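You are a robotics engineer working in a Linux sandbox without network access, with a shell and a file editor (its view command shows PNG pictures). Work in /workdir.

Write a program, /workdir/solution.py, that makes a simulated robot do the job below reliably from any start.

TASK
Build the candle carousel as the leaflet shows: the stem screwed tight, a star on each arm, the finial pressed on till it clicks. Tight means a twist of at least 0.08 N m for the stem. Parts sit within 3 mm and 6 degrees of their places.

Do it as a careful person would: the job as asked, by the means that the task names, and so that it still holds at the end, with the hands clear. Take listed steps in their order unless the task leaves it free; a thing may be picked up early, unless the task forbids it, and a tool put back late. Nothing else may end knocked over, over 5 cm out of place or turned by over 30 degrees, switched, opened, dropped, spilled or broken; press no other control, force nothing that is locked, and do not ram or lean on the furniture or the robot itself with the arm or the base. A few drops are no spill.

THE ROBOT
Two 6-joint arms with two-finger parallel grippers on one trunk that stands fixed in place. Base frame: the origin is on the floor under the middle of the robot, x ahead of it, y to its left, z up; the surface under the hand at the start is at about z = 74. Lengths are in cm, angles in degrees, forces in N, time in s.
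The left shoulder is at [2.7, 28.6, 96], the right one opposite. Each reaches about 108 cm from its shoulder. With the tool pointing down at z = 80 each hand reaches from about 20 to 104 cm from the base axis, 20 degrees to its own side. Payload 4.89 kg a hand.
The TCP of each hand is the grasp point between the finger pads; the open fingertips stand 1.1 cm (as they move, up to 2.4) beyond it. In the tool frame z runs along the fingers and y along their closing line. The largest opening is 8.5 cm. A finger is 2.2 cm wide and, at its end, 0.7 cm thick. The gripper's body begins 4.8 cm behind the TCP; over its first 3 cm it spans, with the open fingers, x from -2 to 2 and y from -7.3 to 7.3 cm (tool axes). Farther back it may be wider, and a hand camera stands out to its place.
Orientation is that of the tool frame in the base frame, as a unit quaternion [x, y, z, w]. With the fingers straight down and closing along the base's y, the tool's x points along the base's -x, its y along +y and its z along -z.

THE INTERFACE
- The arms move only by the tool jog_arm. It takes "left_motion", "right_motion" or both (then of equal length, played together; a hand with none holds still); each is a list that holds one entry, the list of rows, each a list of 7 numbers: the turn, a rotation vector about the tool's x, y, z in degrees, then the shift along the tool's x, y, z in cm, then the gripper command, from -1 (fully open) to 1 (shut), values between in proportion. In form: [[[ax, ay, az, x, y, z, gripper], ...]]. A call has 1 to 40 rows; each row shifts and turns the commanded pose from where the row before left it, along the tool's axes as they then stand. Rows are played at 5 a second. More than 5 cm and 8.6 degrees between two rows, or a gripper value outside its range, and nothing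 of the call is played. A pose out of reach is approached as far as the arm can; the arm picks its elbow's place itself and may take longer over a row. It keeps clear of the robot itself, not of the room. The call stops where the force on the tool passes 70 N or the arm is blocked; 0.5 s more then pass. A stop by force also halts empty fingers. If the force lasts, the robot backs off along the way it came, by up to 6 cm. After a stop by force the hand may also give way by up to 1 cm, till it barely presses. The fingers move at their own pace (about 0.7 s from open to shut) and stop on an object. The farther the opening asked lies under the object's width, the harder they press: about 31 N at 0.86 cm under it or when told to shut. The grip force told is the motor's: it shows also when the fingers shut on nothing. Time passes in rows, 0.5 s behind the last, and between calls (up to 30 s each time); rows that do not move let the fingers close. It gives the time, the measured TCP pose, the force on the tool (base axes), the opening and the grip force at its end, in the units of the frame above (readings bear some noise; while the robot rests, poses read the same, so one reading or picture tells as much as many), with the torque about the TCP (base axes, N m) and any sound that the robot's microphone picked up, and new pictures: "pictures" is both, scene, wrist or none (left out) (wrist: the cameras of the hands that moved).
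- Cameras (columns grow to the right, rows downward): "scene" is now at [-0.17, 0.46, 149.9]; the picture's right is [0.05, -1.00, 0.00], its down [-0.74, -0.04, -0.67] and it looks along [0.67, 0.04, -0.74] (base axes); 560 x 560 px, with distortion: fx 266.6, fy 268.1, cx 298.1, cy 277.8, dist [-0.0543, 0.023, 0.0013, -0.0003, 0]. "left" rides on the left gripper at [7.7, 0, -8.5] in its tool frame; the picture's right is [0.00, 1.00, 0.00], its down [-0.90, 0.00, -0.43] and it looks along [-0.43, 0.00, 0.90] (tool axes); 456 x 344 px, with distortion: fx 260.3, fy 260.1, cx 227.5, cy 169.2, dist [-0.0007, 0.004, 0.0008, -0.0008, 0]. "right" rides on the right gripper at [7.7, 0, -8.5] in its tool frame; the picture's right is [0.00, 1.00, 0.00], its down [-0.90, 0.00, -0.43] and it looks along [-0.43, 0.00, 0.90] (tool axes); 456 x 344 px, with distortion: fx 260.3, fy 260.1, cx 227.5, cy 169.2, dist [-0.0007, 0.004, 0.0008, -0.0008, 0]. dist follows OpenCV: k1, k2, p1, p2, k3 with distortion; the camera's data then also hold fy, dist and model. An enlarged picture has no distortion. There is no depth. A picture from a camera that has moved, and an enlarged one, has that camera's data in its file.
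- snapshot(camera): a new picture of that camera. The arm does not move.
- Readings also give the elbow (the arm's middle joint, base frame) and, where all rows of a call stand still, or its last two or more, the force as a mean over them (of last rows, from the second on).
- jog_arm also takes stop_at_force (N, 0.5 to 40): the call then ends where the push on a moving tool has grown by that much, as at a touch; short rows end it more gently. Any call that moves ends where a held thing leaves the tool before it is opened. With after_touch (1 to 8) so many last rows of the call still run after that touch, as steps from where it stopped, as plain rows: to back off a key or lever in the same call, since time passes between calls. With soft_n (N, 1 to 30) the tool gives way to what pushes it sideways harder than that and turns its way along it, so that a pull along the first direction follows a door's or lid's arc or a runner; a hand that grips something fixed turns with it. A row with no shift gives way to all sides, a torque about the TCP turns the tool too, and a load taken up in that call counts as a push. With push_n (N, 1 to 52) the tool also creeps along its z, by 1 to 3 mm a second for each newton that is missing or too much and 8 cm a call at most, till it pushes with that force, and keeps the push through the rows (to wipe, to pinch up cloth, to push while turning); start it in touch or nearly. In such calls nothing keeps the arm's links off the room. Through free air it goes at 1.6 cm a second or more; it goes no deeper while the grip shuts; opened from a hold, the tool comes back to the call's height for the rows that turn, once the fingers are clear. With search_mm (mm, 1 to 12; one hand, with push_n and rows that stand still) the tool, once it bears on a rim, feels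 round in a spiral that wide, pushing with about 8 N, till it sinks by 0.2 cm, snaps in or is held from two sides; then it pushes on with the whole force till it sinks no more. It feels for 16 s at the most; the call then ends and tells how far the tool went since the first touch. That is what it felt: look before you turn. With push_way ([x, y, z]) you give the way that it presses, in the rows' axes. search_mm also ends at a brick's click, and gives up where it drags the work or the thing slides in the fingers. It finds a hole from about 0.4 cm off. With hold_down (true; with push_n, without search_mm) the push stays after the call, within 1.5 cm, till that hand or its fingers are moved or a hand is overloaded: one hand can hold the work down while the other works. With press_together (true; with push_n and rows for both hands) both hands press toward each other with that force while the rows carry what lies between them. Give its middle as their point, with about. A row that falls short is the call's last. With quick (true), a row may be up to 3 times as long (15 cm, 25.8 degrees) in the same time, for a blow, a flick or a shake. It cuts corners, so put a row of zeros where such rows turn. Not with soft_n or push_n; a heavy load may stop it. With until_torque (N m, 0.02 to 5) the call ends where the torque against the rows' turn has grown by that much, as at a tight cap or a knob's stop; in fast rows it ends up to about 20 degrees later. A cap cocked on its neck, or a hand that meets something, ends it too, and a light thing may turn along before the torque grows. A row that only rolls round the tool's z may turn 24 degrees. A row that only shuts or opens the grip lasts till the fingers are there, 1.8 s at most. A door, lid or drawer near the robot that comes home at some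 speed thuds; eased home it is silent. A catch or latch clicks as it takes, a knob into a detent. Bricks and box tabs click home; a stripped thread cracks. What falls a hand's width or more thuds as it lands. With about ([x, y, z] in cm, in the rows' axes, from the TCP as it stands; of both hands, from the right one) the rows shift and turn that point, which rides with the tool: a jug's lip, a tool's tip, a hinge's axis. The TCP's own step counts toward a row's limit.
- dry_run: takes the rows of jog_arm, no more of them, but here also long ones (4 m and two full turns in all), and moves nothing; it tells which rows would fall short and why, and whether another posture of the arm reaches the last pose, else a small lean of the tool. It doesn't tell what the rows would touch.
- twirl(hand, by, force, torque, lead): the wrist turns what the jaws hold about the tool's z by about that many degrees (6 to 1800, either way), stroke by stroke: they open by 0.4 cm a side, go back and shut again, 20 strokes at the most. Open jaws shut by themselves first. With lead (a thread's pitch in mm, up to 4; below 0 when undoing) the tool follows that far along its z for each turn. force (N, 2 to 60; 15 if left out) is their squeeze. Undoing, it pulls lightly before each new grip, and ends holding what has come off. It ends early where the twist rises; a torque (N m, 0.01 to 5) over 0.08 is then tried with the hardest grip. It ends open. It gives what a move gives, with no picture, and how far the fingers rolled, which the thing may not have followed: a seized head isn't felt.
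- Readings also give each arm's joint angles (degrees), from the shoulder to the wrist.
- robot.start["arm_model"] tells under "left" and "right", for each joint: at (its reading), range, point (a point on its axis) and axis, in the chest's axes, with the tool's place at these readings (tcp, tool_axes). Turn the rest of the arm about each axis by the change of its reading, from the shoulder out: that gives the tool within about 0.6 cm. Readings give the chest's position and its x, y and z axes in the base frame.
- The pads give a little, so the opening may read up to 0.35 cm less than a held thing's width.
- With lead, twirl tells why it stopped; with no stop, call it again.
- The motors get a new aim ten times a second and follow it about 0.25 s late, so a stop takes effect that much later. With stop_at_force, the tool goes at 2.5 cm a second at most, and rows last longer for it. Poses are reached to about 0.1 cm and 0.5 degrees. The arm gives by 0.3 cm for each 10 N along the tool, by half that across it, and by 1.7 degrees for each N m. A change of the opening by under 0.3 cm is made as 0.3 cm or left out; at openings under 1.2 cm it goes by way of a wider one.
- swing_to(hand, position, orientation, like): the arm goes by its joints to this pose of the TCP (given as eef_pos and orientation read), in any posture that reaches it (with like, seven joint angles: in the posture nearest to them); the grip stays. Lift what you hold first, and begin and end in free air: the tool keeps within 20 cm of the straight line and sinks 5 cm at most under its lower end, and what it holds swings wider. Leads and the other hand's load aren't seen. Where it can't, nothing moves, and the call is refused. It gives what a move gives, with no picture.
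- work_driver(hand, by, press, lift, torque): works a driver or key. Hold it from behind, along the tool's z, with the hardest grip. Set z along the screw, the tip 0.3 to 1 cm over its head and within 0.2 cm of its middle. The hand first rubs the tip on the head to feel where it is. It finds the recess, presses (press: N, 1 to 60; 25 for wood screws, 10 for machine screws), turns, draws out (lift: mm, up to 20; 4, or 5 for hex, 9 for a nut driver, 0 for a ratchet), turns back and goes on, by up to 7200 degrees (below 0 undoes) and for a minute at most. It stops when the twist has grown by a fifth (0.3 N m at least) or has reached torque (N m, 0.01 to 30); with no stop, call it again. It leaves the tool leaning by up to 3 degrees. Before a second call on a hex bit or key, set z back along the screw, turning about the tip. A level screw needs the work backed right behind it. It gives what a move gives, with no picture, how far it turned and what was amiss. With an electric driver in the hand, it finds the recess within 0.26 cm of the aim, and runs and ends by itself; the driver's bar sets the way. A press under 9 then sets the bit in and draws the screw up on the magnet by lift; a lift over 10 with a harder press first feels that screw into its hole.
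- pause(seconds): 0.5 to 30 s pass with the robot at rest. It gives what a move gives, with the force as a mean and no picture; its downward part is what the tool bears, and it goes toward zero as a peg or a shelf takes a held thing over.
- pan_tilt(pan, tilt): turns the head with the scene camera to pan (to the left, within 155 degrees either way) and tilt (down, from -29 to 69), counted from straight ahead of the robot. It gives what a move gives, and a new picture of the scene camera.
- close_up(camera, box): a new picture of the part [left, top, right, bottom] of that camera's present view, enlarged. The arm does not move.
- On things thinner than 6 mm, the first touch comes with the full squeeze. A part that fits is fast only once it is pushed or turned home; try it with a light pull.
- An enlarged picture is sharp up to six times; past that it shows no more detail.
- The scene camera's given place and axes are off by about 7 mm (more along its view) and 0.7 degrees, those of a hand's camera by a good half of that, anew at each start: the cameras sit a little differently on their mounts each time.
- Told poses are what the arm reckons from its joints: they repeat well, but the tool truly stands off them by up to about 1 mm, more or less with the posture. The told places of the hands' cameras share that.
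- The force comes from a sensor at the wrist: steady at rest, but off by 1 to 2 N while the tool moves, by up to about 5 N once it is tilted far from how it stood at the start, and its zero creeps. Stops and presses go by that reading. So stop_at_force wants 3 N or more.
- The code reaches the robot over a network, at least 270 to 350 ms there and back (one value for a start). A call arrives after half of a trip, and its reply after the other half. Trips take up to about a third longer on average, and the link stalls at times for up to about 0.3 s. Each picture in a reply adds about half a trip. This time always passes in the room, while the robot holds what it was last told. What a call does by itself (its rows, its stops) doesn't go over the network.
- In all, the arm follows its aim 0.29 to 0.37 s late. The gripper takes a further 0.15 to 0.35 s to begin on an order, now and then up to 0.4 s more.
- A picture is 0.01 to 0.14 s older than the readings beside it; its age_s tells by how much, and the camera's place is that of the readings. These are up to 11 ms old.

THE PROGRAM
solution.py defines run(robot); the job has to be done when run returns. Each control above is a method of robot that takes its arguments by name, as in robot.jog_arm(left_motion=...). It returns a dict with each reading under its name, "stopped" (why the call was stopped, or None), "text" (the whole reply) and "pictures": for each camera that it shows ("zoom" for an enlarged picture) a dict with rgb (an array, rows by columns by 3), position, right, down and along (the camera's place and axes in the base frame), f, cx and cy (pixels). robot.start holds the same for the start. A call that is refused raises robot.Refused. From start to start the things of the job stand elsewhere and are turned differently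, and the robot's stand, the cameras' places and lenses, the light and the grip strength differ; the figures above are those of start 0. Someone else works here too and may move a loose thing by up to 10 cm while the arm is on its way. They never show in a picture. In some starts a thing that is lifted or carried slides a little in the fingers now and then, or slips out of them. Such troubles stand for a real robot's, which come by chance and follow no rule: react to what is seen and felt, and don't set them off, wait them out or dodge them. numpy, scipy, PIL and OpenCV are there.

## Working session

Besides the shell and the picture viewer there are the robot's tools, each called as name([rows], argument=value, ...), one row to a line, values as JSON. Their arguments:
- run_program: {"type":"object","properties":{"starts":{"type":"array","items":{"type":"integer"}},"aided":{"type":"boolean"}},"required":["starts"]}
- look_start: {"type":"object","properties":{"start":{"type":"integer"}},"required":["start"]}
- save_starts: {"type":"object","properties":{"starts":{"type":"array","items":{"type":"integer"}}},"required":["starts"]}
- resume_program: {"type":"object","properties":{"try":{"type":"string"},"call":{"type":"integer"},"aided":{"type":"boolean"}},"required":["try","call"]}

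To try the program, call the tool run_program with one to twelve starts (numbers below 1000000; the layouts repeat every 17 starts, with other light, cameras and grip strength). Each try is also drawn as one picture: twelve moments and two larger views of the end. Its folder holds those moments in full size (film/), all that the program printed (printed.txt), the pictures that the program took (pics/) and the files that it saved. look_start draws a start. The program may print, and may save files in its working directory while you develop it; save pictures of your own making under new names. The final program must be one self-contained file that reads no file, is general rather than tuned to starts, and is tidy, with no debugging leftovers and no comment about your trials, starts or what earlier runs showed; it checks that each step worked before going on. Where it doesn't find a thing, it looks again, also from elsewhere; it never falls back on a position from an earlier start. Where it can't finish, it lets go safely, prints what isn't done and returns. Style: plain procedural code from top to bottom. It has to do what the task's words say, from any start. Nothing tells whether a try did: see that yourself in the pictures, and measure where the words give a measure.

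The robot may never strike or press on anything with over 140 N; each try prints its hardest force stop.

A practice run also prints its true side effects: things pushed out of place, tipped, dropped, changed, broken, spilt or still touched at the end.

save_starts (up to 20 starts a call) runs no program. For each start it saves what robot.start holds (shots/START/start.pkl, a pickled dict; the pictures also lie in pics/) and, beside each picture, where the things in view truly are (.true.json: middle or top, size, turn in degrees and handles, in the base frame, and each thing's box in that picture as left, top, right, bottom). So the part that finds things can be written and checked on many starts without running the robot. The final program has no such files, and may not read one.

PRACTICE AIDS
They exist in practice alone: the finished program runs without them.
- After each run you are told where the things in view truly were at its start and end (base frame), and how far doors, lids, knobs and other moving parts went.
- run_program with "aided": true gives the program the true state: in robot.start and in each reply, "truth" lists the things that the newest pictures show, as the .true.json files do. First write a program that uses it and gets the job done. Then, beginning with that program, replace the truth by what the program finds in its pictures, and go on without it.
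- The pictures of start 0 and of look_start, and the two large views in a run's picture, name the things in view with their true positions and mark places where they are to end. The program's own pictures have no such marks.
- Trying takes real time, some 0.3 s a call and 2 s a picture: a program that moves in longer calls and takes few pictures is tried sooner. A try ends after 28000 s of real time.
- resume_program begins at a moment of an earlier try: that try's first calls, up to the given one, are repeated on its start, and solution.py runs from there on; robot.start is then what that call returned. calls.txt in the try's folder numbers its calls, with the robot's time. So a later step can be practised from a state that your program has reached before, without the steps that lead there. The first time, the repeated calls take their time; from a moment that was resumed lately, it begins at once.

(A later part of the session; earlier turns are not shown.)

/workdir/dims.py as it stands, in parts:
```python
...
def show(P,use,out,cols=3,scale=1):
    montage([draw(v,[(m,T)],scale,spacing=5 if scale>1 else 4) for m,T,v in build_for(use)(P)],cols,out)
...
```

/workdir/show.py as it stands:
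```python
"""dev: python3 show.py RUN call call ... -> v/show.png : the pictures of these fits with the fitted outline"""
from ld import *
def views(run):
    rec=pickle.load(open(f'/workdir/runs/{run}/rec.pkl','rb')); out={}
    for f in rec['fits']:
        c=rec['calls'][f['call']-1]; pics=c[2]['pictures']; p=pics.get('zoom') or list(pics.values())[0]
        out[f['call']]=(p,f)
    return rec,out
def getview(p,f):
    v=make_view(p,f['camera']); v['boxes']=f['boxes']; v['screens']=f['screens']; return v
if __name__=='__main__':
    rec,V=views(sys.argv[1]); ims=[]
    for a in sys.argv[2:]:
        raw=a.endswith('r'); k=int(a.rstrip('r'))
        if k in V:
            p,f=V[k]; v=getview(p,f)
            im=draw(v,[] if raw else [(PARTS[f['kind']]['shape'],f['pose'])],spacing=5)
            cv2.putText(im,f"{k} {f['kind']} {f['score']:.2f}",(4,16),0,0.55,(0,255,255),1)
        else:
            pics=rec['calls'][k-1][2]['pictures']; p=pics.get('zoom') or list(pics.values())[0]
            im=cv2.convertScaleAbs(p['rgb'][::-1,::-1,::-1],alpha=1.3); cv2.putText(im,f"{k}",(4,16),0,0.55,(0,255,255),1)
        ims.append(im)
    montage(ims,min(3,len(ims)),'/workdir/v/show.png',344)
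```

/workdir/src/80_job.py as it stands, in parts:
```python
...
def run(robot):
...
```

View /workdir/v/show.png

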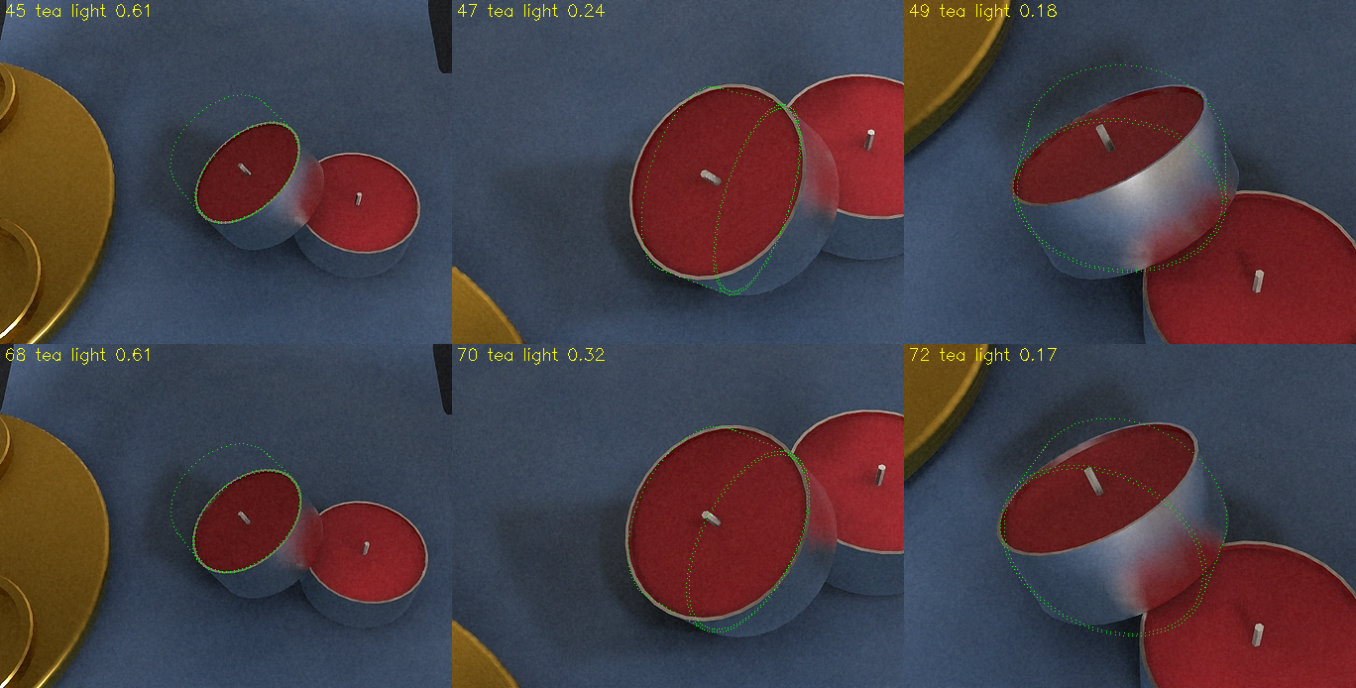

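```bash
cd /workdir && sed -n '214,336p' runs/017_start0/log.txt | cut -c1-170
```

```text
[295|700.5] FORCED DROP star 5 (89.41 -28.83 85.65) yaw -176.5 tilt 167.0
[296|702.3] set_fingers 2.2 -> 2.2 F(-0.5 -0.7 -0.3)
[297|704.1] PRINT Setback: the star slipped out of the fingers.
[301|708.0] changed_places (92.8 -27.6) (98.0 7.6) (93.2 10.0) (102.4 -45.2) (98.8 -6.8)
[303|711.9]    sight star 0.29 (94.67 -31.74 80.32) yaw 94.3 tilt 0.6 d (0.42 -0.28 0.02) (0.5 -0.6 -90.1) 3.1s
[305|717.1]    search_place star 0.56 (94.02 -26.24 75.81) yaw 165.9 tilt 76.6 d (0.89 1.36 0.89) (-29.8 59.9 151.0) 3.5s
[307|723.8]    search_place star 0.58 (94.09 -26.27 75.77) yaw 163.1 tilt 77.1 d (0.07 -0.03 -0.04) (0.0 -0.5 -1.5) 0.5s
[309|728.5]    search_place star 0.63 (93.95 -26.26 75.85) yaw 165.6 tilt 77.3 d (-0.14 0.01 0.08) (0.1 -0.1 2.3) 0.4s
[309|728.5] search_place None
[311|733.5]    search_place star 0.10 (96.88 4.43 79.98) yaw -0.4 tilt 69.2 d (-1.45 -3.17 5.06) (-3.1 -157.8 -17.9) 2.9s
[311|733.5] search_place None
[313|738.5]    search_place star 0.10 (88.76 10.80 74.46) yaw -115.4 tilt 89.5 d (-4.77 0.80 -0.46) (39.8 0.2 -2.0) 3.3s
[313|738.5] search_place None
[315|746.3]    search_place star 0.05 (105.36 -42.82 75.24) yaw -106.7 tilt 71.4 d (2.63 2.38 0.32) (22.5 -103.3 -132.2) 3.4s
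[315|746.3] search_place None
[317|753.4]    search_place star 0.23 (98.95 -9.05 78.59) yaw -39.0 tilt 72.3 d (-0.18 -2.25 3.67) (3.9 -138.2 -82.5) 3.0s
[317|753.4] search_place None
[319|759.5]    search_place star 0.28 (90.83 -26.20 78.20) yaw -36.9 tilt 91.7 d (0.96 2.52 3.28) (140.4 -8.0 5.3) 4.0s
[319|759.5] search_place None
[319|759.5] choose_grasp star att (3 -15 1 3) lean 15
[321|765.8]    sight star 0.60 (93.70 -24.44 80.33) yaw -177.4 tilt 0.1 d (0.10 -0.04 0.03) (0.1 0.1 -3.4) 0.6s
[321|765.8] is_seated star False d (19.39 -27.92 -5.60) tilt 0.1 dyaw 122.4
[321|765.8] choose_grasp star att (2 -15 3 10) lean 15
[324|771.3]    sight star 0.66 (93.70 -24.44 80.29) yaw -177.5 tilt 0.2 d (0.00 0.00 -0.03) (-0.0 0.1 -0.1) 0.4s
[324|771.3] home_in miss (-0.031 -0.009 -0.006)
[325|773.8] set_fingers 0.0 -> 1.21 F(0.0 0.1 0.1)
[329|783.3] set_fingers 0.0 -> 0.0 F(0.0 -1.1 -0.5)
[329|783.3] FORCED DROP star 9 (87.80 -20.60 85.71) yaw 175.3 tilt 169.0
[330|784.9] set_fingers 2.2 -> 2.2 F(0.0 -0.7 -0.3)
[331|786.7] PRINT Setback: the star slipped out of the fingers.
[335|790.6] changed_places (92.8 -27.6) (88.0 -14.4) (88.0 -19.2)
[337|794.5]    search_place star 0.60 (93.98 -26.22 75.80) yaw 165.6 tilt 76.8 d (0.85 1.38 0.88) (-29.6 59.9 151.0) 2.4s
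[339|800.4]    search_place star 0.55 (94.03 -26.27 75.77) yaw 164.4 tilt 76.7 d (0.06 -0.05 -0.03) (-0.1 0.0 -1.0) 0.5s
[341|806.4]    search_place star 0.63 (93.97 -26.26 75.85) yaw 166.0 tilt 77.0 d (-0.06 0.02 0.09) (0.0 -0.3 1.8) 0.5s
[341|806.4] search_place (94.01 -26.24 75.81) yaw 165.7 tilt 76.4
[341|806.4] is_seated star False d (19.70 -29.71 -10.12) tilt 76.4 dyaw 105.5
[341|806.4] choose_grasp star none
[341|806.4] any_grip star att (1 0 0 -45) w 5.6 at (1.71 0.70 -0.94)
[341|806.4] choose_grasp star att (11 18 -12 33) lean 55
[344|814.8]    sight star 0.57 (93.97 -26.22 75.84) yaw 165.6 tilt 76.4 d (-0.03 0.01 0.03) (-0.1 -0.0 -0.0) 0.3s
[344|814.8] home_in miss (-0.040 0.031 0.014)
[345|817.8] set_fingers 0.0 -> 5.72 F(2.3 -1.0 2.7)
[348|827.8] set_fingers 6.7 -> 6.71 F(-0.7 -0.6 -0.1)
[349|829.6] lay_out (70.00 -22.00 74.85)
[351|832.6]    search_place star 0.65 (70.43 -21.90 74.61) yaw -140.8 tilt 71.9 d (0.10 0.10 -0.31) (26.0 -60.8 -161.2) 2.3s
[353|837.9]    search_place star 0.67 (70.44 -21.92 74.55) yaw -139.6 tilt 71.3 d (0.01 -0.02 -0.06) (0.1 0.6 0.4) 0.5s
[355|842.5]    search_place star 0.61 (70.41 -21.90 74.62) yaw -139.5 tilt 71.9 d (-0.03 0.02 0.07) (-0.1 -0.6 0.1) 0.5s
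[355|842.5] search_place (70.42 -21.89 74.61) yaw -138.7 tilt 71.5
[355|842.5] choose_grasp star att (10 14 -9 30) lean 55
[358|848.9]    sight star 0.68 (70.41 -21.91 74.56) yaw -138.6 tilt 71.5 d (-0.00 -0.02 -0.05) (0.1 -0.1 0.0) 0.3s
[358|848.9] home_in miss (-0.036 -0.018 0.052)
[359|851.3] set_fingers 0.0 -> 1.23 F(0.1 -1.5 0.4)
[362|861.3]    sight crown 0.50 (71.20 -2.00 85.62) yaw 60.2 tilt 0.1 d (0.08 0.07 0.07) (-0.2 -0.0 -0.0) 0.8s
[365|880.3]    measure_load star 0.61 (74.38 3.50 92.36) yaw 149.3 tilt 1.2 d (0.03 -0.03 -0.01) (-0.2 -1.1 -1.0) 0.6s
[365|880.3]    measure_load star 0.60 (74.35 3.52 92.37) yaw 149.9 tilt 0.1 d (-0.00 -0.01 0.00) (-0.3 0.0 -0.3) 0.4s
[371|891.5] home_in miss (-0.001 -0.051 0.015)
[372|895.1]     jog_arm r (73.14 4.24 88.55) F (-0.5 -0.3 -1.2) gap 1.23 stopped in row 14 (right hand): the force on the tool changed by as much as was asked; the 
[373|895.1]    measure_load star 0.58 (74.49 3.47 86.05) yaw 150.4 tilt 1.1 d (0.03 -0.02 -0.01) (-0.0 -1.0 0.2) 0.6s
[373|895.1]    measure_load star 0.59 (74.46 3.49 86.06) yaw 150.5 tilt 0.4 d (-0.00 0.00 -0.00) (-0.0 -0.3 0.2) 0.4s
[373|895.1] is_seated star True d (0.07 -0.06 0.13) tilt 0.4 dyaw 0.3
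[374|898.2] set_fingers 2.2 -> 2.24 F(0.1 0.3 -1.1)
[377|906.0]    sight crown 0.59 (71.14 -2.10 85.66) yaw 59.7 tilt 3.2 d (-0.06 -0.09 0.04) (-0.4 3.1 -0.4) 0.8s
[378|906.0]    sight star 0.63 (74.35 3.48 85.76) yaw 148.4 tilt 3.2 d (-0.04 -0.02 -0.17) (3.2 0.5 -2.1) 1.1s
[378|906.0] is_seated star True d (-0.04 -0.02 -0.17) tilt 3.2 dyaw 88.7
[378|906.0] choose_grasp star att (27 -5 -8 -38) lean 10
[381|914.3]    sight star 0.59 (74.37 3.47 85.70) yaw 148.4 tilt 3.2 d (0.01 -0.00 -0.06) (0.0 0.0 0.0) 0.4s
[381|914.3] home_in miss (0.023 0.023 -0.093)
[382|916.8] set_fingers 0.0 -> 1.17 F(-0.1 -0.6 0.4)
[383|916.8]    measure_load star 0.50 (74.37 3.44 85.71) yaw 147.4 tilt 3.2 d (0.02 -0.03 0.07) (0.0 0.0 -1.0) 1.0s
[383|916.8]    measure_load star 0.50 (74.38 3.44 85.70) yaw 147.4 tilt 3.3 d (0.03 -0.03 0.06) (0.0 -0.1 -1.0) 0.6s
[385|927.9] set_fingers 2.2 -> 2.16 F(-0.5 -0.8 -0.3)
[387|929.6]    sight crown 0.61 (71.09 -2.11 85.64) yaw 59.6 tilt 3.5 d (-0.05 -0.01 -0.01) (0.6 0.3 -0.2) 0.5s
[388|929.6]    sight star 0.70 (74.37 3.46 85.75) yaw 59.9 tilt 3.9 d (-0.00 -0.02 -0.17) (0.2 3.9 -0.2) 1.4s
[388|929.6] is_seated star True d (-0.00 -0.02 -0.17) tilt 3.9 dyaw 0.3
[388|929.6] choose_grasp star att (7 -15 -0 -1) lean 15
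[390|939.8]    sight star 0.59 (93.11 -17.48 80.31) yaw -179.8 tilt 0.2 d (0.24 -0.05 0.01) (-0.1 0.1 -5.8) 0.6s
[390|939.8] is_seated star False d (28.37 -15.51 -5.62) tilt 0.2 dyaw 0.7
[390|939.8] choose_grasp star att (6 -15 4 14) lean 15
[393|945.2]    sight star 0.58 (93.11 -17.49 80.32) yaw -179.6 tilt 0.2 d (-0.00 -0.01 0.01) (0.0 0.1 0.1) 0.4s
[393|945.2] home_in miss (-0.049 -0.027 0.031)
[394|947.7] set_fingers 0.0 -> 1.17 F(0.0 0.0 0.3)
[398|958.2]    sight crown 0.56 (71.12 -2.07 85.67) yaw 59.6 tilt 3.5 d (0.03 0.04 0.03) (0.3 0.0 -0.0) 0.7s
[399|958.2]    measure_load star 0.60 (66.26 -6.18 92.60) yaw 179.5 tilt 0.5 d (0.00 0.01 -0.02) (0.1 -0.2 -0.1) 1.3s
[399|958.2]    measure_load star 0.60 (66.25 -6.18 92.61) yaw 179.5 tilt 0.5 d (-0.01 0.01 -0.01) (0.1 -0.1 -0.1) 1.0s
[405|972.2] home_in miss (0.008 -0.035 -0.098)
[406|977.0]     jog_arm r (64.53 -1.99 88.53) F (-0.3 0.2 1.6) gap 1.17 stopped in row 20 (right hand): the force on the tool changed by as much as was asked; the 
[407|977.0]    measure_load star 0.56 (64.80 -1.91 85.75) yaw 179.2 tilt 0.4 d (-0.00 0.00 0.00) (0.1 -0.0 -0.2) 0.6s
[407|977.0]    measure_load star 0.56 (64.80 -1.91 85.75) yaw 179.2 tilt 0.4 d (-0.00 0.00 -0.00) (0.1 -0.0 -0.2) 0.5s
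[407|977.0] is_seated star True d (0.02 0.03 -0.18) tilt 0.4 dyaw -0.3
[408|980.1] set_fingers 2.2 -> 2.16 F(-0.3 0.6 0.7)
[410|981.9]    sight crown 0.55 (71.13 -2.08 85.68) yaw 58.9 tilt 3.3 d (0.01 -0.01 0.00) (-3.4 -2.1 -0.7) 0.8s
[411|981.9]    sight star 0.69 (64.74 -1.92 85.89) yaw 177.2 tilt 3.5 d (0.06 -0.03 -0.04) (2.6 2.4 -2.0) 1.2s
[411|981.9] is_seated star True d (0.06 -0.03 -0.04) tilt 3.5 dyaw -1.7
[414|987.6] survey sta(94.3 -31.4) sta(93.6 -24.4) sta(92.9 -17.4) bas(71.2 -2.0) fan(82.8 34.0) fin(78.0 -40.0)
[414|987.6] choose_grasp star att (-2 -15 -1 -2) lean 15
[416|991.8]    sight star 0.12 (93.16 -31.52 80.28) yaw -166.1 tilt 0.0 d (-1.17 -0.16 -0.02) (-0.0 0.0 7.9) 0.5s
[416|991.8] choose_grasp star att (3 -15 1 3) lean 15
[418|994.6]    sight star 0.13 (92.61 -24.53 80.29) yaw 171.9 tilt 0.0 d (-0.99 -0.13 -0.01) (-0.0 0.0 -14.1) 0.5s
[418|994.6] choose_grasp star att (7 -15 -0 -1) lean 15
[420|997.6]    sight star 0.14 (91.93 -17.60 80.28) yaw 166.3 tilt 0.0 d (-0.94 -0.16 -0.02) (-0.0 -0.0 -19.7) 0.5s
[423|1001.2] survey sta(94.3 -31.8) sta(93.6 -24.8) sta(92.9 -17.8) bas(70.8 -2.4) fan(82.8 34.0) fin(78.0 -40.4)
[423|1001.2] choose_grasp star att (-2 -15 -1 -2) lean 15
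[425|1005.7]    sight star 0.12 (93.14 -31.39 80.31) yaw 171.9 tilt 0.0 d (-1.19 0.37 0.01) (-0.0 -0.0 -14.1) 0.5s
[425|1005.7] choose_grasp star att (2 -15 1 4) lean 15
[427|1008.5]    sight star 0.13 (92.61 -24.51 80.30) yaw 174.9 tilt 0.1 d (-0.99 0.29 0.00) (-0.1 -0.0 -11.1) 0.5s
[427|1008.5] choose_grasp star att (7 -15 -0 -1) lean 15
[429|1011.4]    sight star 0.14 (91.99 -17.67 80.27) yaw 168.0 tilt 0.0 d (-0.87 0.16 -0.03) (-0.0 -0.0 -18.0) 0.5s
[432|1015.5] survey sta(94.3 -31.4) sta(93.6 -24.4) sta(92.9 -17.4) bas(70.8 -2.4) fan(82.8 34.0) fin(78.0 -40.0)
[432|1015.5] choose_grasp star att (-2 -15 -1 -2) lean 15
[434|1020.3]    sight star 0.12 (93.12 -31.35 80.29) yaw 170.0 tilt 0.0 d (-1.21 0.01 -0.01) (-0.0 0.0 -16.0) 0.4s
[434|1020.3] choose_grasp star att (3 -15 1 3) lean 15
[436|1023.0]    sight star 0.12 (92.58 -24.56 80.29) yaw -179.8 tilt 0.0 d (-1.02 -0.16 -0.01) (-0.0 -0.0 -5.8) 0.4s
[436|1023.0] choose_grasp star att (7 -15 -0 -1) lean 15
[438|1025.7]    sight star 0.14 (91.95 -17.61 80.28) yaw 165.7 tilt 0.0 d (-0.92 -0.17 -0.02) (-0.0 -0.0 -20.3) 0.5s
[441|1028.9] survey sta(94.3 -31.4) sta(93.6 -24.4) sta(92.9 -17.4) bas(70.8 -2.4) fan(82.8 34.0) fin(78.0 -40.0)
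[441|1028.9] choose_grasp star att (-2 -15 -1 -2) lean 15
[443|1032.7]    sight star 0.12 (93.11 -31.46 80.25) yaw -162.7 tilt 0.0 d (-1.22 -0.09 -0.05) (0.0 0.0 11.3) 0.4s
[443|1032.7] choose_grasp star att (3 -15 1 3) lean 15
[445|1035.5]    sight star 0.13 (92.58 -24.55 80.29) yaw 173.8 tilt 0.0 d (-1.02 -0.15 -0.01) (-0.0 -0.0 -12.2) 0.4s
[445|1035.5] choose_grasp star att (7 -15 -0 -1) lean 15
[447|1038.3]    sight star 0.14 (91.96 -17.62 80.29) yaw 166.2 tilt 0.0 d (-0.91 -0.18 -0.01) (-0.0 -0.0 -19.8) 0.3s
[447|1038.3] PRINT Setback: the star was not found.
[450|1041.9] survey sta(94.3 -31.4) sta(93.6 -24.4) sta(92.9 -17.4) bas(71.2 -1.6) fan(82.8 34.0) fin(78.0 -40.0)
```

```bash
cd /workdir && awk '/FORCED DROP stem/{f=1} f{print; n++} n>42{exit}' runs/017_start2/log.txt | cut -c1-170; echo ....; tail -32 runs/017_start2/log.txt | cut -c1-170
```

```text
[122|231.6] FORCED DROP stem 2 (87.18 11.13 88.90) yaw 163.1 tilt 164.9
[123|233.3] set_fingers 2.5 -> 2.47 F(0.3 0.5 0.0)
[124|235.6] PRINT Setback: the stem slipped out of the fingers.
[128|239.4] changed_places (88.0 12.0) (83.6 10.4) (79.2 8.4) (86.8 7.2) (92.4 10.8)
[130|243.2]    sight stem 0.14 (90.03 13.23 75.20) yaw -0.1 tilt 5.1 d (-1.87 -1.42 0.04) (-5.0 1.6 -0.0) 0.3s
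[132|245.7]    search_place stem 0.58 (90.18 13.03 76.32) yaw 20.3 tilt 98.3 d (2.18 1.03 2.32) (123.5 24.3 -106.7) 2.7s
[134|251.3]    search_place stem 0.60 (90.10 13.08 76.40) yaw 21.2 tilt 99.9 d (-0.08 0.04 0.09) (-1.3 1.6 -0.1) 0.5s
[136|255.8]    search_place stem 0.54 (90.37 13.18 76.24) yaw 21.5 tilt 102.8 d (0.28 0.10 -0.16) (0.7 2.9 0.1) 0.5s
[136|255.8] search_place None
[138|259.3]    search_place stem 0.56 (90.78 12.99 75.77) yaw 20.4 tilt 99.3 d (7.18 2.59 1.77) (124.2 25.0 -105.3) 1.9s
[140|264.2]    search_place stem 0.61 (90.07 13.07 76.41) yaw 21.0 tilt 100.1 d (-0.71 0.08 0.64) (-1.0 0.8 -0.1) 0.4s
[142|268.6]    search_place stem 0.54 (90.36 13.21 76.22) yaw 21.3 tilt 102.6 d (0.29 0.14 -0.19) (0.9 2.5 0.1) 0.4s
[142|268.6] search_place None
[144|272.1]    search_place stem 0.60 (90.79 13.08 75.95) yaw 25.0 tilt 102.5 d (11.59 4.68 1.95) (126.5 27.8 -101.6) 2.9s
[146|277.9]    search_place stem 0.61 (90.06 13.07 76.44) yaw 24.9 tilt 100.6 d (-0.73 -0.01 0.49) (0.2 -1.9 0.0) 0.3s
[148|282.2]    search_place stem 0.54 (90.36 13.19 76.22) yaw 24.4 tilt 102.8 d (0.30 0.12 -0.21) (1.2 2.2 0.1) 0.4s
[148|282.2] search_place None
[150|285.7]    search_place stem 0.55 (90.46 13.07 76.07) yaw 20.4 tilt 101.7 d (3.66 5.87 2.07) (126.5 25.6 -102.6) 2.6s
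[152|291.2]    search_place stem 0.60 (90.05 13.07 76.44) yaw 20.3 tilt 100.3 d (-0.41 -0.00 0.37) (-0.8 -1.4 -0.1) 0.5s
[154|295.7]    search_place stem 0.54 (90.37 13.19 76.22) yaw 20.6 tilt 102.7 d (0.32 0.12 -0.22) (1.1 2.4 0.1) 0.4s
[154|295.7] search_place None
[156|299.3]    search_place stem 0.37 (93.15 14.01 73.71) yaw -160.2 tilt 86.2 d (0.75 3.21 -0.29) (112.2 19.8 -120.0) 2.3s
[158|304.6]    search_place stem 0.25 (92.87 12.56 74.14) yaw -160.8 tilt 86.4 d (-0.28 -1.46 0.43) (1.8 0.2 -0.0) 0.3s
[160|308.9]    search_place stem 0.24 (93.34 14.32 74.37) yaw -159.7 tilt 86.5 d (0.47 1.76 0.23) (-2.7 0.0 0.1) 0.3s
[160|308.9] search_place None
[162|312.2]    search_place stem 0.55 (90.20 13.04 76.23) yaw 20.0 tilt 97.4 d (2.78 1.98 2.23) (122.8 23.9 -107.7) 2.6s
[164|317.8]    search_place stem 0.60 (90.09 13.08 76.41) yaw 21.2 tilt 99.6 d (-0.10 0.03 0.17) (-1.5 2.2 -0.1) 0.5s
[166|322.3]    search_place stem 0.55 (90.37 13.19 76.23) yaw 21.6 tilt 102.7 d (0.27 0.11 -0.18) (0.6 3.1 0.0) 0.3s
[166|322.3] search_place None
[169|326.6] survey sta(96.4 -38.1) sta(95.2 -31.2) sta(94.0 -24.3) bas(71.6 -0.8) fan(96.0 36.0) ste(89.6 12.8) cro(93.6 24.4) fin(76.0 -42.8)
[169|326.6] choose_grasp stem att (-10 -15 -1 -5) lean 15
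[171|330.9]    sight stem 0.15 (88.95 13.65 75.20) yaw -0.0 tilt 0.2 d (-0.65 0.85 0.00) (-0.2 0.1 -0.0) 0.3s
[174|334.2] survey sta(96.4 -38.1) sta(95.2 -31.2) sta(94.0 -24.3) bas(71.6 -1.2) fan(96.4 35.6) ste(90.0 12.8) cro(93.6 24.4) fin(82.4 9.6)
[174|334.2] choose_grasp stem att (-10 -15 -1 -5) lean 15
[176|339.4]    sight stem 0.13 (90.19 13.42 75.19) yaw -0.0 tilt 0.0 d (0.19 0.62 -0.01) (-0.0 0.0 0.0) 0.3s
[179|343.2] survey sta(96.4 -38.1) sta(95.2 -31.2) sta(94.0 -24.3) bas(71.6 -0.8) fan(96.0 36.0) ste(89.6 12.8) cro(93.6 24.4) fin(82.0 9.6)
[179|343.2] choose_grasp stem att (-10 -15 -1 -5) lean 15
[181|348.2]    sight stem 0.15 (89.00 13.59 75.22) yaw -0.0 tilt 0.2 d (-0.60 0.79 0.02) (-0.2 0.1 0.0) 0.3s
[184|350.9] survey sta(96.4 -38.1) sta(95.2 -31.2) sta(94.0 -24.3) bas(71.6 -0.8) fan(96.4 36.0) ste(89.6 12.8) cro(93.6 24.4) fin(82.0 9.6)
[184|350.9] choose_grasp stem att (-10 -15 -1 -5) lean 15
[186|354.7]    sight stem 0.14 (89.01 13.63 75.19) yaw -0.0 tilt 0.2 d (-0.59 0.83 -0.01) (-0.2 0.1 -0.0) 0.3s
[186|354.7] PRINT Setback: the stem was not found.
[190|359.3] changed_places (88.0 12.0) (83.6 10.4) (79.2 8.4) (92.4 10.8) (101.2 6.0)
....
[362|687.0] choose_grasp stem att (-10 -15 -1 -5) lean 15
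[364|690.5]    sight stem 0.13 (88.97 13.65 75.21) yaw -0.0 tilt 0.1 d (-0.63 0.85 0.01) (-0.1 0.1 -0.0) 0.3s
[364|690.5] PRINT Setback: the stem was not found.
[368|695.1] changed_places (86.4 11.6) (82.0 9.6) (90.8 12.8) (77.6 8.0) (82.8 14.4)
[370|699.0]    sight stem 0.10 (91.47 13.28 75.16) yaw -0.0 tilt 0.9 d (-0.42 -1.36 -0.00) (-0.5 0.8 -0.0) 0.4s
[372|701.7]    search_place stem 0.54 (90.27 13.00 76.18) yaw 19.8 tilt 95.3 d (3.87 1.40 2.18) (121.1 22.8 -110.4) 2.7s
[374|707.4]    search_place stem 0.59 (90.12 13.06 76.37) yaw 21.5 tilt 99.1 d (-0.14 0.06 0.19) (-2.1 3.9 -0.1) 0.5s
[376|711.8]    search_place stem 0.55 (90.38 13.20 76.22) yaw 22.0 tilt 102.8 d (0.25 0.14 -0.15) (0.3 3.6 0.0) 0.3s
[376|711.8] search_place None
[378|715.4]    search_place stem 0.58 (91.04 13.03 75.65) yaw 24.8 tilt 99.2 d (9.04 3.43 1.65) (124.2 25.8 -105.8) 1.3s
[380|720.1]    search_place stem 0.62 (90.07 13.07 76.40) yaw 25.0 tilt 99.7 d (-0.98 0.04 0.76) (-0.7 0.5 -0.0) 0.3s
[382|724.4]    search_place stem 0.55 (90.32 13.17 76.20) yaw 24.5 tilt 102.5 d (0.25 0.10 -0.21) (0.7 2.8 0.0) 0.3s
[382|724.4] search_place None
[384|728.3]    search_place stem 0.52 (90.12 13.01 76.21) yaw 19.9 tilt 94.2 d (-0.68 0.21 2.21) (120.2 22.4 -111.6) 2.4s
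[386|733.6]    search_place stem 0.59 (90.13 13.05 76.34) yaw 21.6 tilt 98.7 d (0.01 0.04 0.13) (-2.0 4.5 -0.1) 0.4s
[388|737.9]    search_place stem 0.55 (90.35 13.17 76.23) yaw 22.1 tilt 102.4 d (0.22 0.12 -0.11) (-0.0 3.7 -0.0) 0.5s
[388|737.9] search_place (90.17 13.06 76.36) yaw 21.8 tilt 100.5
[388|737.9] is_seated stem False d (18.56 14.25 0.48) tilt 100.5 dyaw 0.9
[388|737.9] choose_grasp stem none
[388|737.9] any_grip stem att (-13 0 0 36) w 1.5 at (-1.51 0.01 6.72)
[388|737.9] choose_grasp stem att (-18 -37 28 31) lean -55
[391|745.6]    sight stem 0.53 (90.25 13.11 76.32) yaw 21.9 tilt 100.5 d (0.08 0.05 -0.04) (-0.1 0.0 -0.0) 0.3s
[394|750.3] home_in miss (-0.025 0.058 0.026)
[395|751.8] set_fingers 0.0 -> 1.44 F(0.0 0.3 0.3)
[398|760.0] set_fingers 2.4 -> 2.47 F(-0.1 0.2 0.2)
[399|762.3] lay_out (70.00 22.00 75.52)
[401|764.6]    search_place stem 0.62 (77.10 24.54 74.14) yaw 25.0 tilt 94.4 d (7.10 2.54 0.14) (119.0 24.9 -110.3) 2.7s
[403|770.5]    search_place stem 0.62 (76.07 24.51 75.05) yaw 25.6 tilt 93.4 d (-1.02 -0.03 0.91) (-0.4 -1.0 -0.0) 0.5s
[405|775.1]    search_place stem 0.62 (76.39 24.70 74.84) yaw 24.3 tilt 96.0 d (0.32 0.18 -0.21) (1.1 2.7 0.0) 0.4s
[405|775.1] search_place None
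[405|775.1] PRINT Setback: the stem did not stay where it was laid.
[405|775.1] PRINT Not done: the stem, the crown, the stars, the fan, the finial
```

```bash
cd /workdir && awk '/FORCED DROP star/{f=1} f{print; n++} n>14{exit}' runs/017_start3/log.txt | cut -c1-170; echo ....;  awk '/FORCED DROP star/{f=1} f{print; n++} n>14{exit}' runs/017_start5/log.txt | cut -c1-170
```

```text
[177|493.3] FORCED DROP star 11 (85.54 -32.80 85.66) yaw 161.3 tilt 168.9
[178|495.1] set_fingers 2.2 -> 2.21 F(0.1 -0.6 1.3)
[179|496.9] PRINT Setback: the star slipped out of the fingers.
[183|500.8] changed_places (92.4 -30.4) (96.8 -29.2) (102.8 0.8) (99.6 7.2) (98.8 -40.0)
[185|504.9]    search_place star 0.56 (94.21 -29.73 75.90) yaw 169.4 tilt 69.9 d (1.49 0.67 0.98) (-32.3 25.2 167.6) 2.1s
[187|511.2]    search_place star 0.54 (94.33 -29.77 75.80) yaw 167.1 tilt 69.2 d (0.12 -0.04 -0.10) (-0.1 0.7 -1.4) 0.5s
[189|517.8]    search_place star 0.60 (94.25 -29.78 75.85) yaw 168.8 tilt 70.2 d (-0.09 -0.00 0.04) (0.3 -0.9 1.3) 0.5s
[189|517.8] search_place (94.31 -29.75 75.82) yaw 167.7 tilt 69.2
[189|517.8] is_seated star False d (21.71 -34.06 -10.09) tilt 69.2 dyaw 90.4
[189|517.8] choose_grasp star none
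[189|517.8] any_grip none
[189|517.8] PRINT Setback: no grip on the star is in reach.
[193|523.2] changed_places (92.4 -30.4) (96.8 -29.2) (99.2 48.4) (97.6 -13.2) (97.6 42.0)
[195|527.2]    search_place star 0.56 (94.24 -29.75 75.91) yaw 169.2 tilt 69.7 d (1.52 0.65 0.99) (-32.6 25.2 167.4) 3.8s
[197|535.5]    search_place star 0.54 (94.35 -29.78 75.78) yaw 167.2 tilt 69.3 d (0.10 -0.03 -0.12) (-0.2 0.4 -1.2) 0.6s
....
[220|541.9] FORCED DROP star 4 (87.37 -33.87 85.65) yaw 172.8 tilt 171.6
[221|543.4] set_fingers 2.2 -> 2.28 F(0.3 -0.8 0.0)
[222|545.1] PRINT Setback: the star slipped out of the fingers.
[226|548.9] changed_places (88.0 -35.6) (102.8 6.4) (92.8 -35.6) (97.2 -26.4) (98.4 -35.6)
[228|552.7]    sight star 0.21 (90.67 -36.97 80.19) yaw 83.5 tilt 4.8 d (-1.15 0.19 -0.03) (-2.7 -4.8 -98.2) 2.8s
[230|557.5]    search_place star 0.63 (90.56 -35.52 75.92) yaw 178.9 tilt 62.8 d (2.23 0.08 1.00) (-42.3 -1.6 174.7) 4.0s
[232|564.2]    search_place star 0.62 (90.78 -35.53 75.69) yaw -179.0 tilt 60.4 d (0.22 -0.01 -0.23) (-0.0 2.3 1.0) 0.5s
[234|570.1]    search_place star 0.60 (90.86 -35.44 75.64) yaw -177.6 tilt 59.9 d (0.08 0.09 -0.04) (0.5 0.5 0.7) 0.4s
[234|570.1] search_place (90.78 -35.52 75.72) yaw -178.6 tilt 59.6
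[234|570.1] is_seated star False d (16.14 -41.55 -10.13) tilt 59.6 dyaw 115.1
[234|570.1] choose_grasp star none
[234|570.1] any_grip none
[234|570.1] PRINT Setback: no grip on the star is in reach.
[238|577.1] changed_places (88.0 -35.6) (92.4 -34.4)
[240|580.9]    sight star 0.21 (90.64 -36.99 80.20) yaw 83.4 tilt 4.8 d (-1.18 0.17 -0.02) (-2.9 -4.7 -98.3) 3.4s
```

```bash
cd /workdir && python3 show.py 017_start2 132 134 136 401 403 405 && cp v/show.png v/a.png && python3 - <<'E'
import subprocess,cv2,numpy as np
subprocess.run('python3 show.py 017_start3 185 187 189',shell=True); a=cv2.imread('v/show.png')
subprocess.run('python3 show.py 017_start5 230 232 234',shell=True); b=cv2.imread('v/show.png')
cv2.imwrite('v/b.png',np.vstack([a,b]))
E
```

```text
(no output)
```

View /workdir/v/a.png

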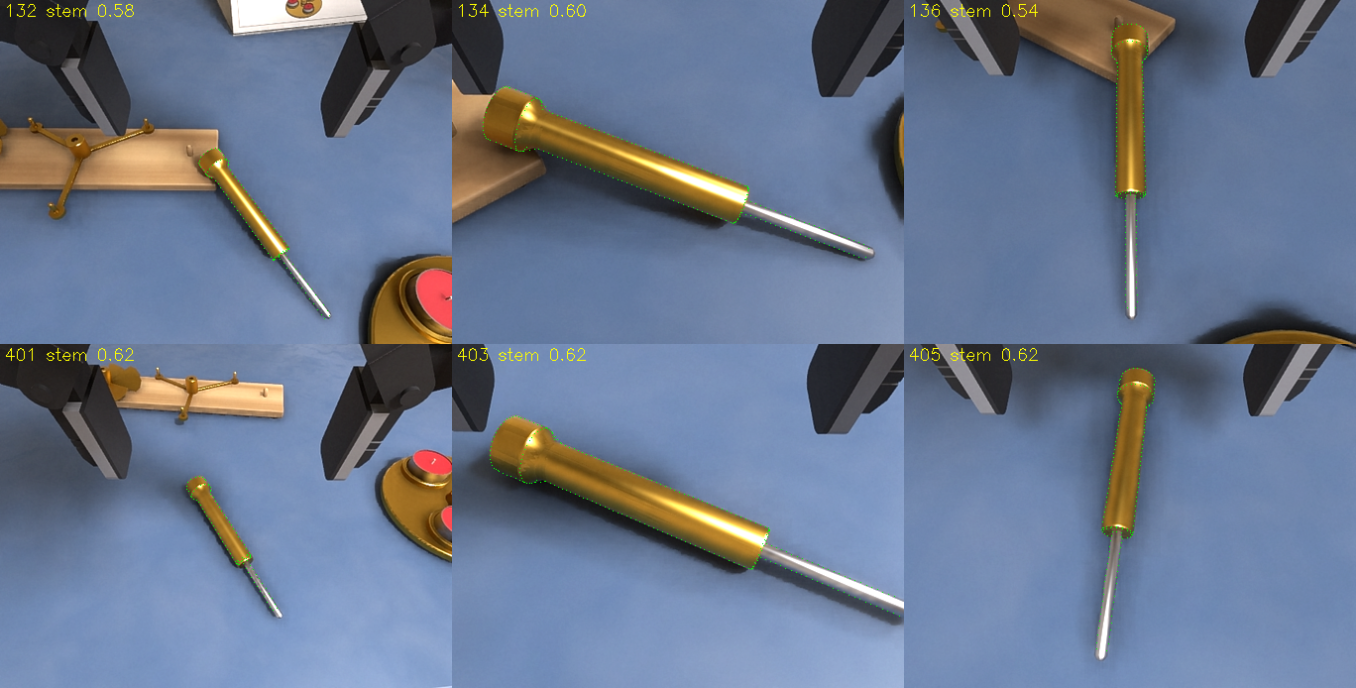

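View /workdir/v/b.png

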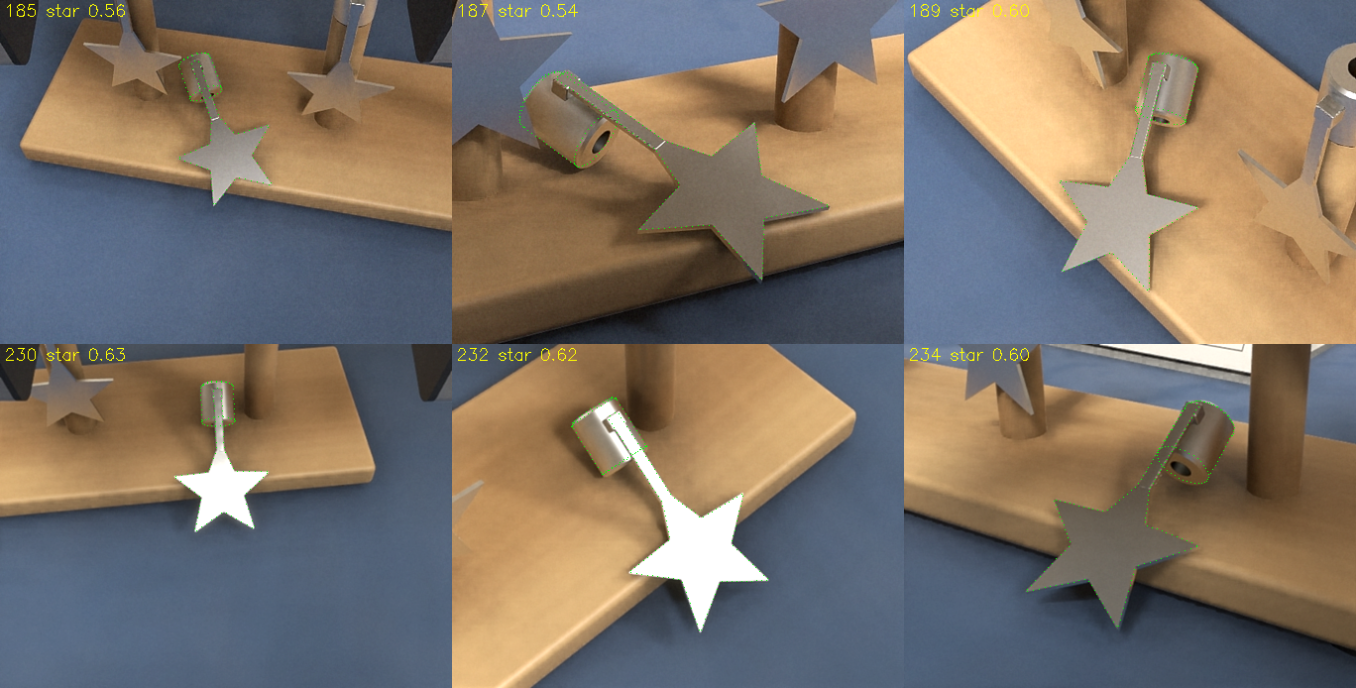

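```bash
cd /workdir && ls runs | cut -d_ -f1 | uniq -c | tail -12; grep -l "left the tool" runs/*/log.txt | while read f; do echo "== $f"; grep -B3 "left the tool" $f | cut -c1-200 | tail -4; done | head -70
```

```text
      1 006
      1 007
      1 008
      1 009
      1 010
      1 011
      1 012
     12 013
      2 014
     12 015
      3 016
      4 017
== runs/015_start11/log.txt
[153|355.7]    sight star 0.56 (94.06 -38.29 80.28) yaw -178.3 tilt 0.1 d (0.03 -0.00 0.03) (-0.0 0.0 -0.0) 0.9s
[153|355.7] home_in miss (0.024 0.043 0.002)
[154|358.2] set_fingers 0.0 -> 1.16 F(0.0 0.1 0.0)
[156|364.4]     jog_arm r (78.52 -15.76 93.91) F (-0.2 0.1 -0.3) gap 0.0 stopped in row 17 (right hand): the held thing left the tool; the commanded pose is now th ['heard: thud']
== runs/015_start6/log.txt
[144|337.6]    sight star 0.59 (95.27 -42.59 80.28) yaw -174.8 tilt 0.1 d (0.02 -0.00 -0.02) (0.0 0.1 0.2) 0.3s
[144|337.6] home_in miss (0.027 -0.012 0.053)
[145|340.2] set_fingers 0.0 -> 1.25 F(-2.0 0.9 0.1)
[147|346.2]     jog_arm r (80.74 -7.30 95.75) F (0.1 -0.5 -0.2) gap 0.0 stopped in row 14 (right hand): the held thing left the tool; the commanded pose is now th ['heard: thud']
== runs/015_start9/log.txt
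[105|166.7]    sight stem 0.71 (95.42 10.95 75.15) yaw 0.0 tilt 0.2 d (0.07 0.01 -0.01) (-0.1 0.2 0.0) 0.3s
[105|166.7] home_in miss (-0.001 -0.037 -0.058)
[106|169.1] set_fingers 0.0 -> 1.47 F(0.0 -1.1 1.8)
[107|170.9]     jog_arm l (95.04 11.05 88.63) F (-0.3 -1.0 1.5) gap 0.48 stopped in row 5 (left hand): the held thing left the tool; the commanded pose is now the  
== runs/016_start6/log.txt
[114|200.8]    sight stem 0.77 (83.35 9.67 75.05) yaw -0.0 tilt 0.3 d (0.13 -0.04 -0.10) (-0.0 0.2 -0.0) 0.3s
[115|203.0] home_in miss (0.003 -0.041 -0.055)
[116|204.6] set_fingers 0.0 -> 1.49 F(1.0 -0.1 0.1)
[118|208.7]     jog_arm l (76.09 3.07 89.83) F (1.2 0.2 0.5) gap 0.0 stopped in row 6 (left hand): the held thing left the tool; the commanded pose is now the  
```

```bash
cd /workdir && for r in runs/013* runs/014* runs/015* runs/016*; do echo "$r: $(grep -c 'left the tool' $r/calls.txt $r/log.txt 2>/dev/null | cut -d: -f2 | tr '\n' ' ') | $(cat $r/printed.txt | tr '\n' '|' | cut -c1-220)"; done; ls runs/013_start0
```

```text
runs/013_start1: 0  | left True [-0.06 -0.2   0.85] [-0.16  0.36 -0.31]|right True [ 0.25 -0.2  -0.08] [-0.1  -0.23  0.11]|[('base', [86.8, -4.8]), ('tea light', [72.2, -14.0]), ('tea light', [85.0, -19.2]), ('tea light', [83.5, -29.0]), ('fa
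runs/013_start10: 0  | left True [-0.51  0.16  0.62] [ 0.27  0.24 -0.34]|right True [ 0.12 -0.45 -0.32] [0.35 0.07 0.28]|[('base', [89.2, -7.0]), ('tea light', [74.8, -11.8]), ('tea light', [83.5, -23.0]), ('tea light', [84.0, -34.5]), ('fan',
runs/013_start12: 0  | left True [-0.09  0.08 -0.39] [ 0.19 -0.23  0.02]|right True [-0.17 -0.1  -0.07] [ 0.27 -0.06 -0.03]|[('base', [88.5, -5.0]), ('tea light', [76.5, -27.0]), ('tea light', [76.8, -37.5]), ('tea light', [82.2, -20.2]), ('fa
runs/013_start14: 0  | left True [-0.09  0.47 -0.89] [ 0.05 -0.44  0.15]|right True [-0.09 -0.22 -0.39] [-0.21 -0.42 -0.1 ]|[('base', [89.0, -7.2]), ('tea light', [76.2, -20.0]), ('tea light', [86.8, -25.5]), ('tea light', [88.2, -32.2]), ('fa
runs/013_start16: 0  | left True [ 0.23 -0.28 -0.24] [ 0.27  0.19 -0.26]|right True [-0.13 -0.55 -0.06] [0.2  0.17 0.4 ]|[('base', [89.5, -9.0]), ('tea light', [75.2, -12.0]), ('tea light', [80.2, -27.8]), ('tea light', [83.8, -21.5]), ('fan',
runs/013_start2: 0  | left True [-0.06 -0.08 -0.1 ] [-0.03  0.08 -0.4 ]|right True [ 0.1   0.2  -0.34] [-0.24  0.13 -0.16]|[('base', [86.8, -7.5]), ('tea light', [74.0, -14.0]), ('tea light', [76.2, -24.8]), ('tea light', [83.8, -35.5]), ('fa
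runs/013_start3: 0  | left True [-0.34 -0.05 -0.83] [ 0.    0.36 -0.08]|right True [-0.12  0.28 -0.87] [0.   0.15 0.37]|[('base', [84.8, -3.5]), ('tea light', [76.2, -26.0]), ('tea light', [76.0, -19.0]), ('tea light', [75.8, -37.2]), ('fan',
runs/013_start4: 0  | left True [0.3  0.16 0.54] [ 0.25 -0.21 -0.05]|right True [-0.09 -0.21  0.23] [-0.1  -0.08 -0.04]|[('base', [89.2, -3.8]), ('tea light', [71.5, -32.5]), ('tea light', [71.8, -14.8]), ('tea light', [81.0, -27.5]), ('fan',
runs/013_start5: 0  | left True [-0.41 -0.05  0.18] [ 0.44  0.11 -0.09]|right True [-0.2   0.   -0.76] [ 0.24  0.25 -0.08]|[('base', [87.5, -4.2]), ('tea light', [72.5, -10.2]), ('tea light', [72.8, -24.0]), ('tea light', [81.0, -31.8]), ('fa
runs/013_start6: 0  | left True [ 0.21 -0.13 -0.18] [ 0.2   0.42 -0.03]|right True [-0.78  0.26 -0.  ] [-0.41  0.43 -0.23]|[('base', [87.5, -3.8]), ('tea light', [77.0, -24.5]), ('tea light', [81.8, -18.2]), ('tea light', [84.0, -24.8]), ('fa
runs/013_start7: 0  | left True [ 0.13 -0.05  0.11] [ 0.17 -0.16  0.27]|right True [0.61 0.12 0.3 ] [-0.34  0.    0.01]|[('base', [88.8, -5.2]), ('tea light', [75.5, -14.0]), ('tea light', [74.5, -35.2]), ('tea light', [83.2, -27.5]), ('fan',
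runs/013_start8: 0  | left True [ 0.25 -0.46  0.19] [-0.16 -0.38  0.13]|right True [ 0.32 -0.1   0.59] [-0.25  0.28  0.32]|[('base', [84.8, -5.0]), ('tea light', [79.5, -19.0]), ('tea light', [70.8, -22.0]), ('tea light', [86.5, -27.0]), ('fa
runs/014_start0: 0 0  | t=26.3 Setback: the base was not where the fingers came down.|t=355.8 Setback: the crown can't be made out in the fingers.|t=678.7 Setback: the finial does not sit in its place.|t=709.2 Setback: the finial was not found.
runs/014_start1: 0 0  | real 898s|
runs/015_start0: 0 0  | t=27.4 Setback: the base was not where the fingers came down.|t=38.9 Setback: the right hand did not get where it was sent.|t=50.6 Setback: the right hand did not get where it was sent.|t=62.7 Setback: the right hand did
runs/015_start10: 0 0  | t=334.8 Setback: the right hand did not get where it was sent.|t=336.0 Setback: the right hand did not get where it was sent.|t=337.3 Setback: the right hand did not get where it was sent.|t=338.6 Setback: the right hand
runs/015_start11: 0 2  | t=36.6 Setback: the base did not come along.|t=364.4 Setback: the right hand did not get where it was sent.|t=366.6 Setback: the star slipped out of the fingers.|t=516.8 Setback: the star was not found.|t=584.3 Setback: 
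runs/015_start12: 0 0  | t=554.6 The carousel is built.|real 774s|
runs/015_start2: 0 0  | t=326.6 Setback: the right hand did not get where it was sent.|t=327.6 Setback: the right hand did not get where it was sent.|t=328.8 Setback: the right hand did not get where it was sent.|t=330.0 Setback: the right hand
runs/015_start3: 0 0  | t=591.8 Setback: the finial would not go on.|t=654.5 Setback: the finial would not go on.|t=724.7 Setback: the finial would not go on.|t=793.6 Setback: the finial would not go on.|t=857.2 Setback: the finial would not go
runs/015_start4: 0 0  | t=407.5 Setback: the right hand did not get where it was sent.|t=408.9 Setback: the right hand did not get where it was sent.|t=612.5 The carousel is built.|real 857s|
runs/015_start5: 0 0  | t=446.6 Setback: the right hand did not get where it was sent.|t=447.7 Setback: the right hand did not get where it was sent.|t=448.8 Setback: the right hand did not get where it was sent.|t=449.9 Setback: the right hand
runs/015_start6: 0 1  | t=346.2 Setback: the right hand did not get where it was sent.|t=348.6 Setback: the star slipped out of the fingers.|t=493.8 Setback: the star was not found.|t=563.3 Setback: the star was not found.|t=633.3 Setback: the 
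runs/015_start7: 0 0  | t=344.2 Setback: the star does not sit in its place.|t=452.2 Setback: the star would not go on.|t=453.8 Setback: the right hand did not get where it was sent.|t=470.5 Setback: the star would not go on.|t=470.5 Setback: t
runs/015_start8: 0 0  | t=371.2 Setback: the right hand did not get where it was sent.|t=372.5 Setback: the right hand did not get where it was sent.|t=373.7 Setback: the right hand did not get where it was sent.|t=375.1 Setback: the right hand
runs/015_start9: 0 2  | t=31.8 Setback: the base did not come along.|t=173.4 Setback: the stem slipped out of the fingers.|t=209.1 Setback: the stem was not found.|t=245.7 Setback: the stem was not found.|t=281.7 Setback: the stem was not found
runs/016_start11: 0 0  | t=90.4 Setback: the tea light was not where the fingers came down.|t=696.1 The carousel is built.|real 927s|
runs/016_start6: 0 1  | t=57.0 Setback: the tea light was not where the fingers came down.|t=213.0 Setback: the stem slipped out of the fingers.|t=232.2 Setback: no grip on the stem is in reach.|t=255.8 Setback: no grip on the stem is in reach.
runs/016_start9: 0 0  | t=615.2 The carousel is built.|real 823s|ls: cannot access 'runs/013_start0': No such file or directory
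```

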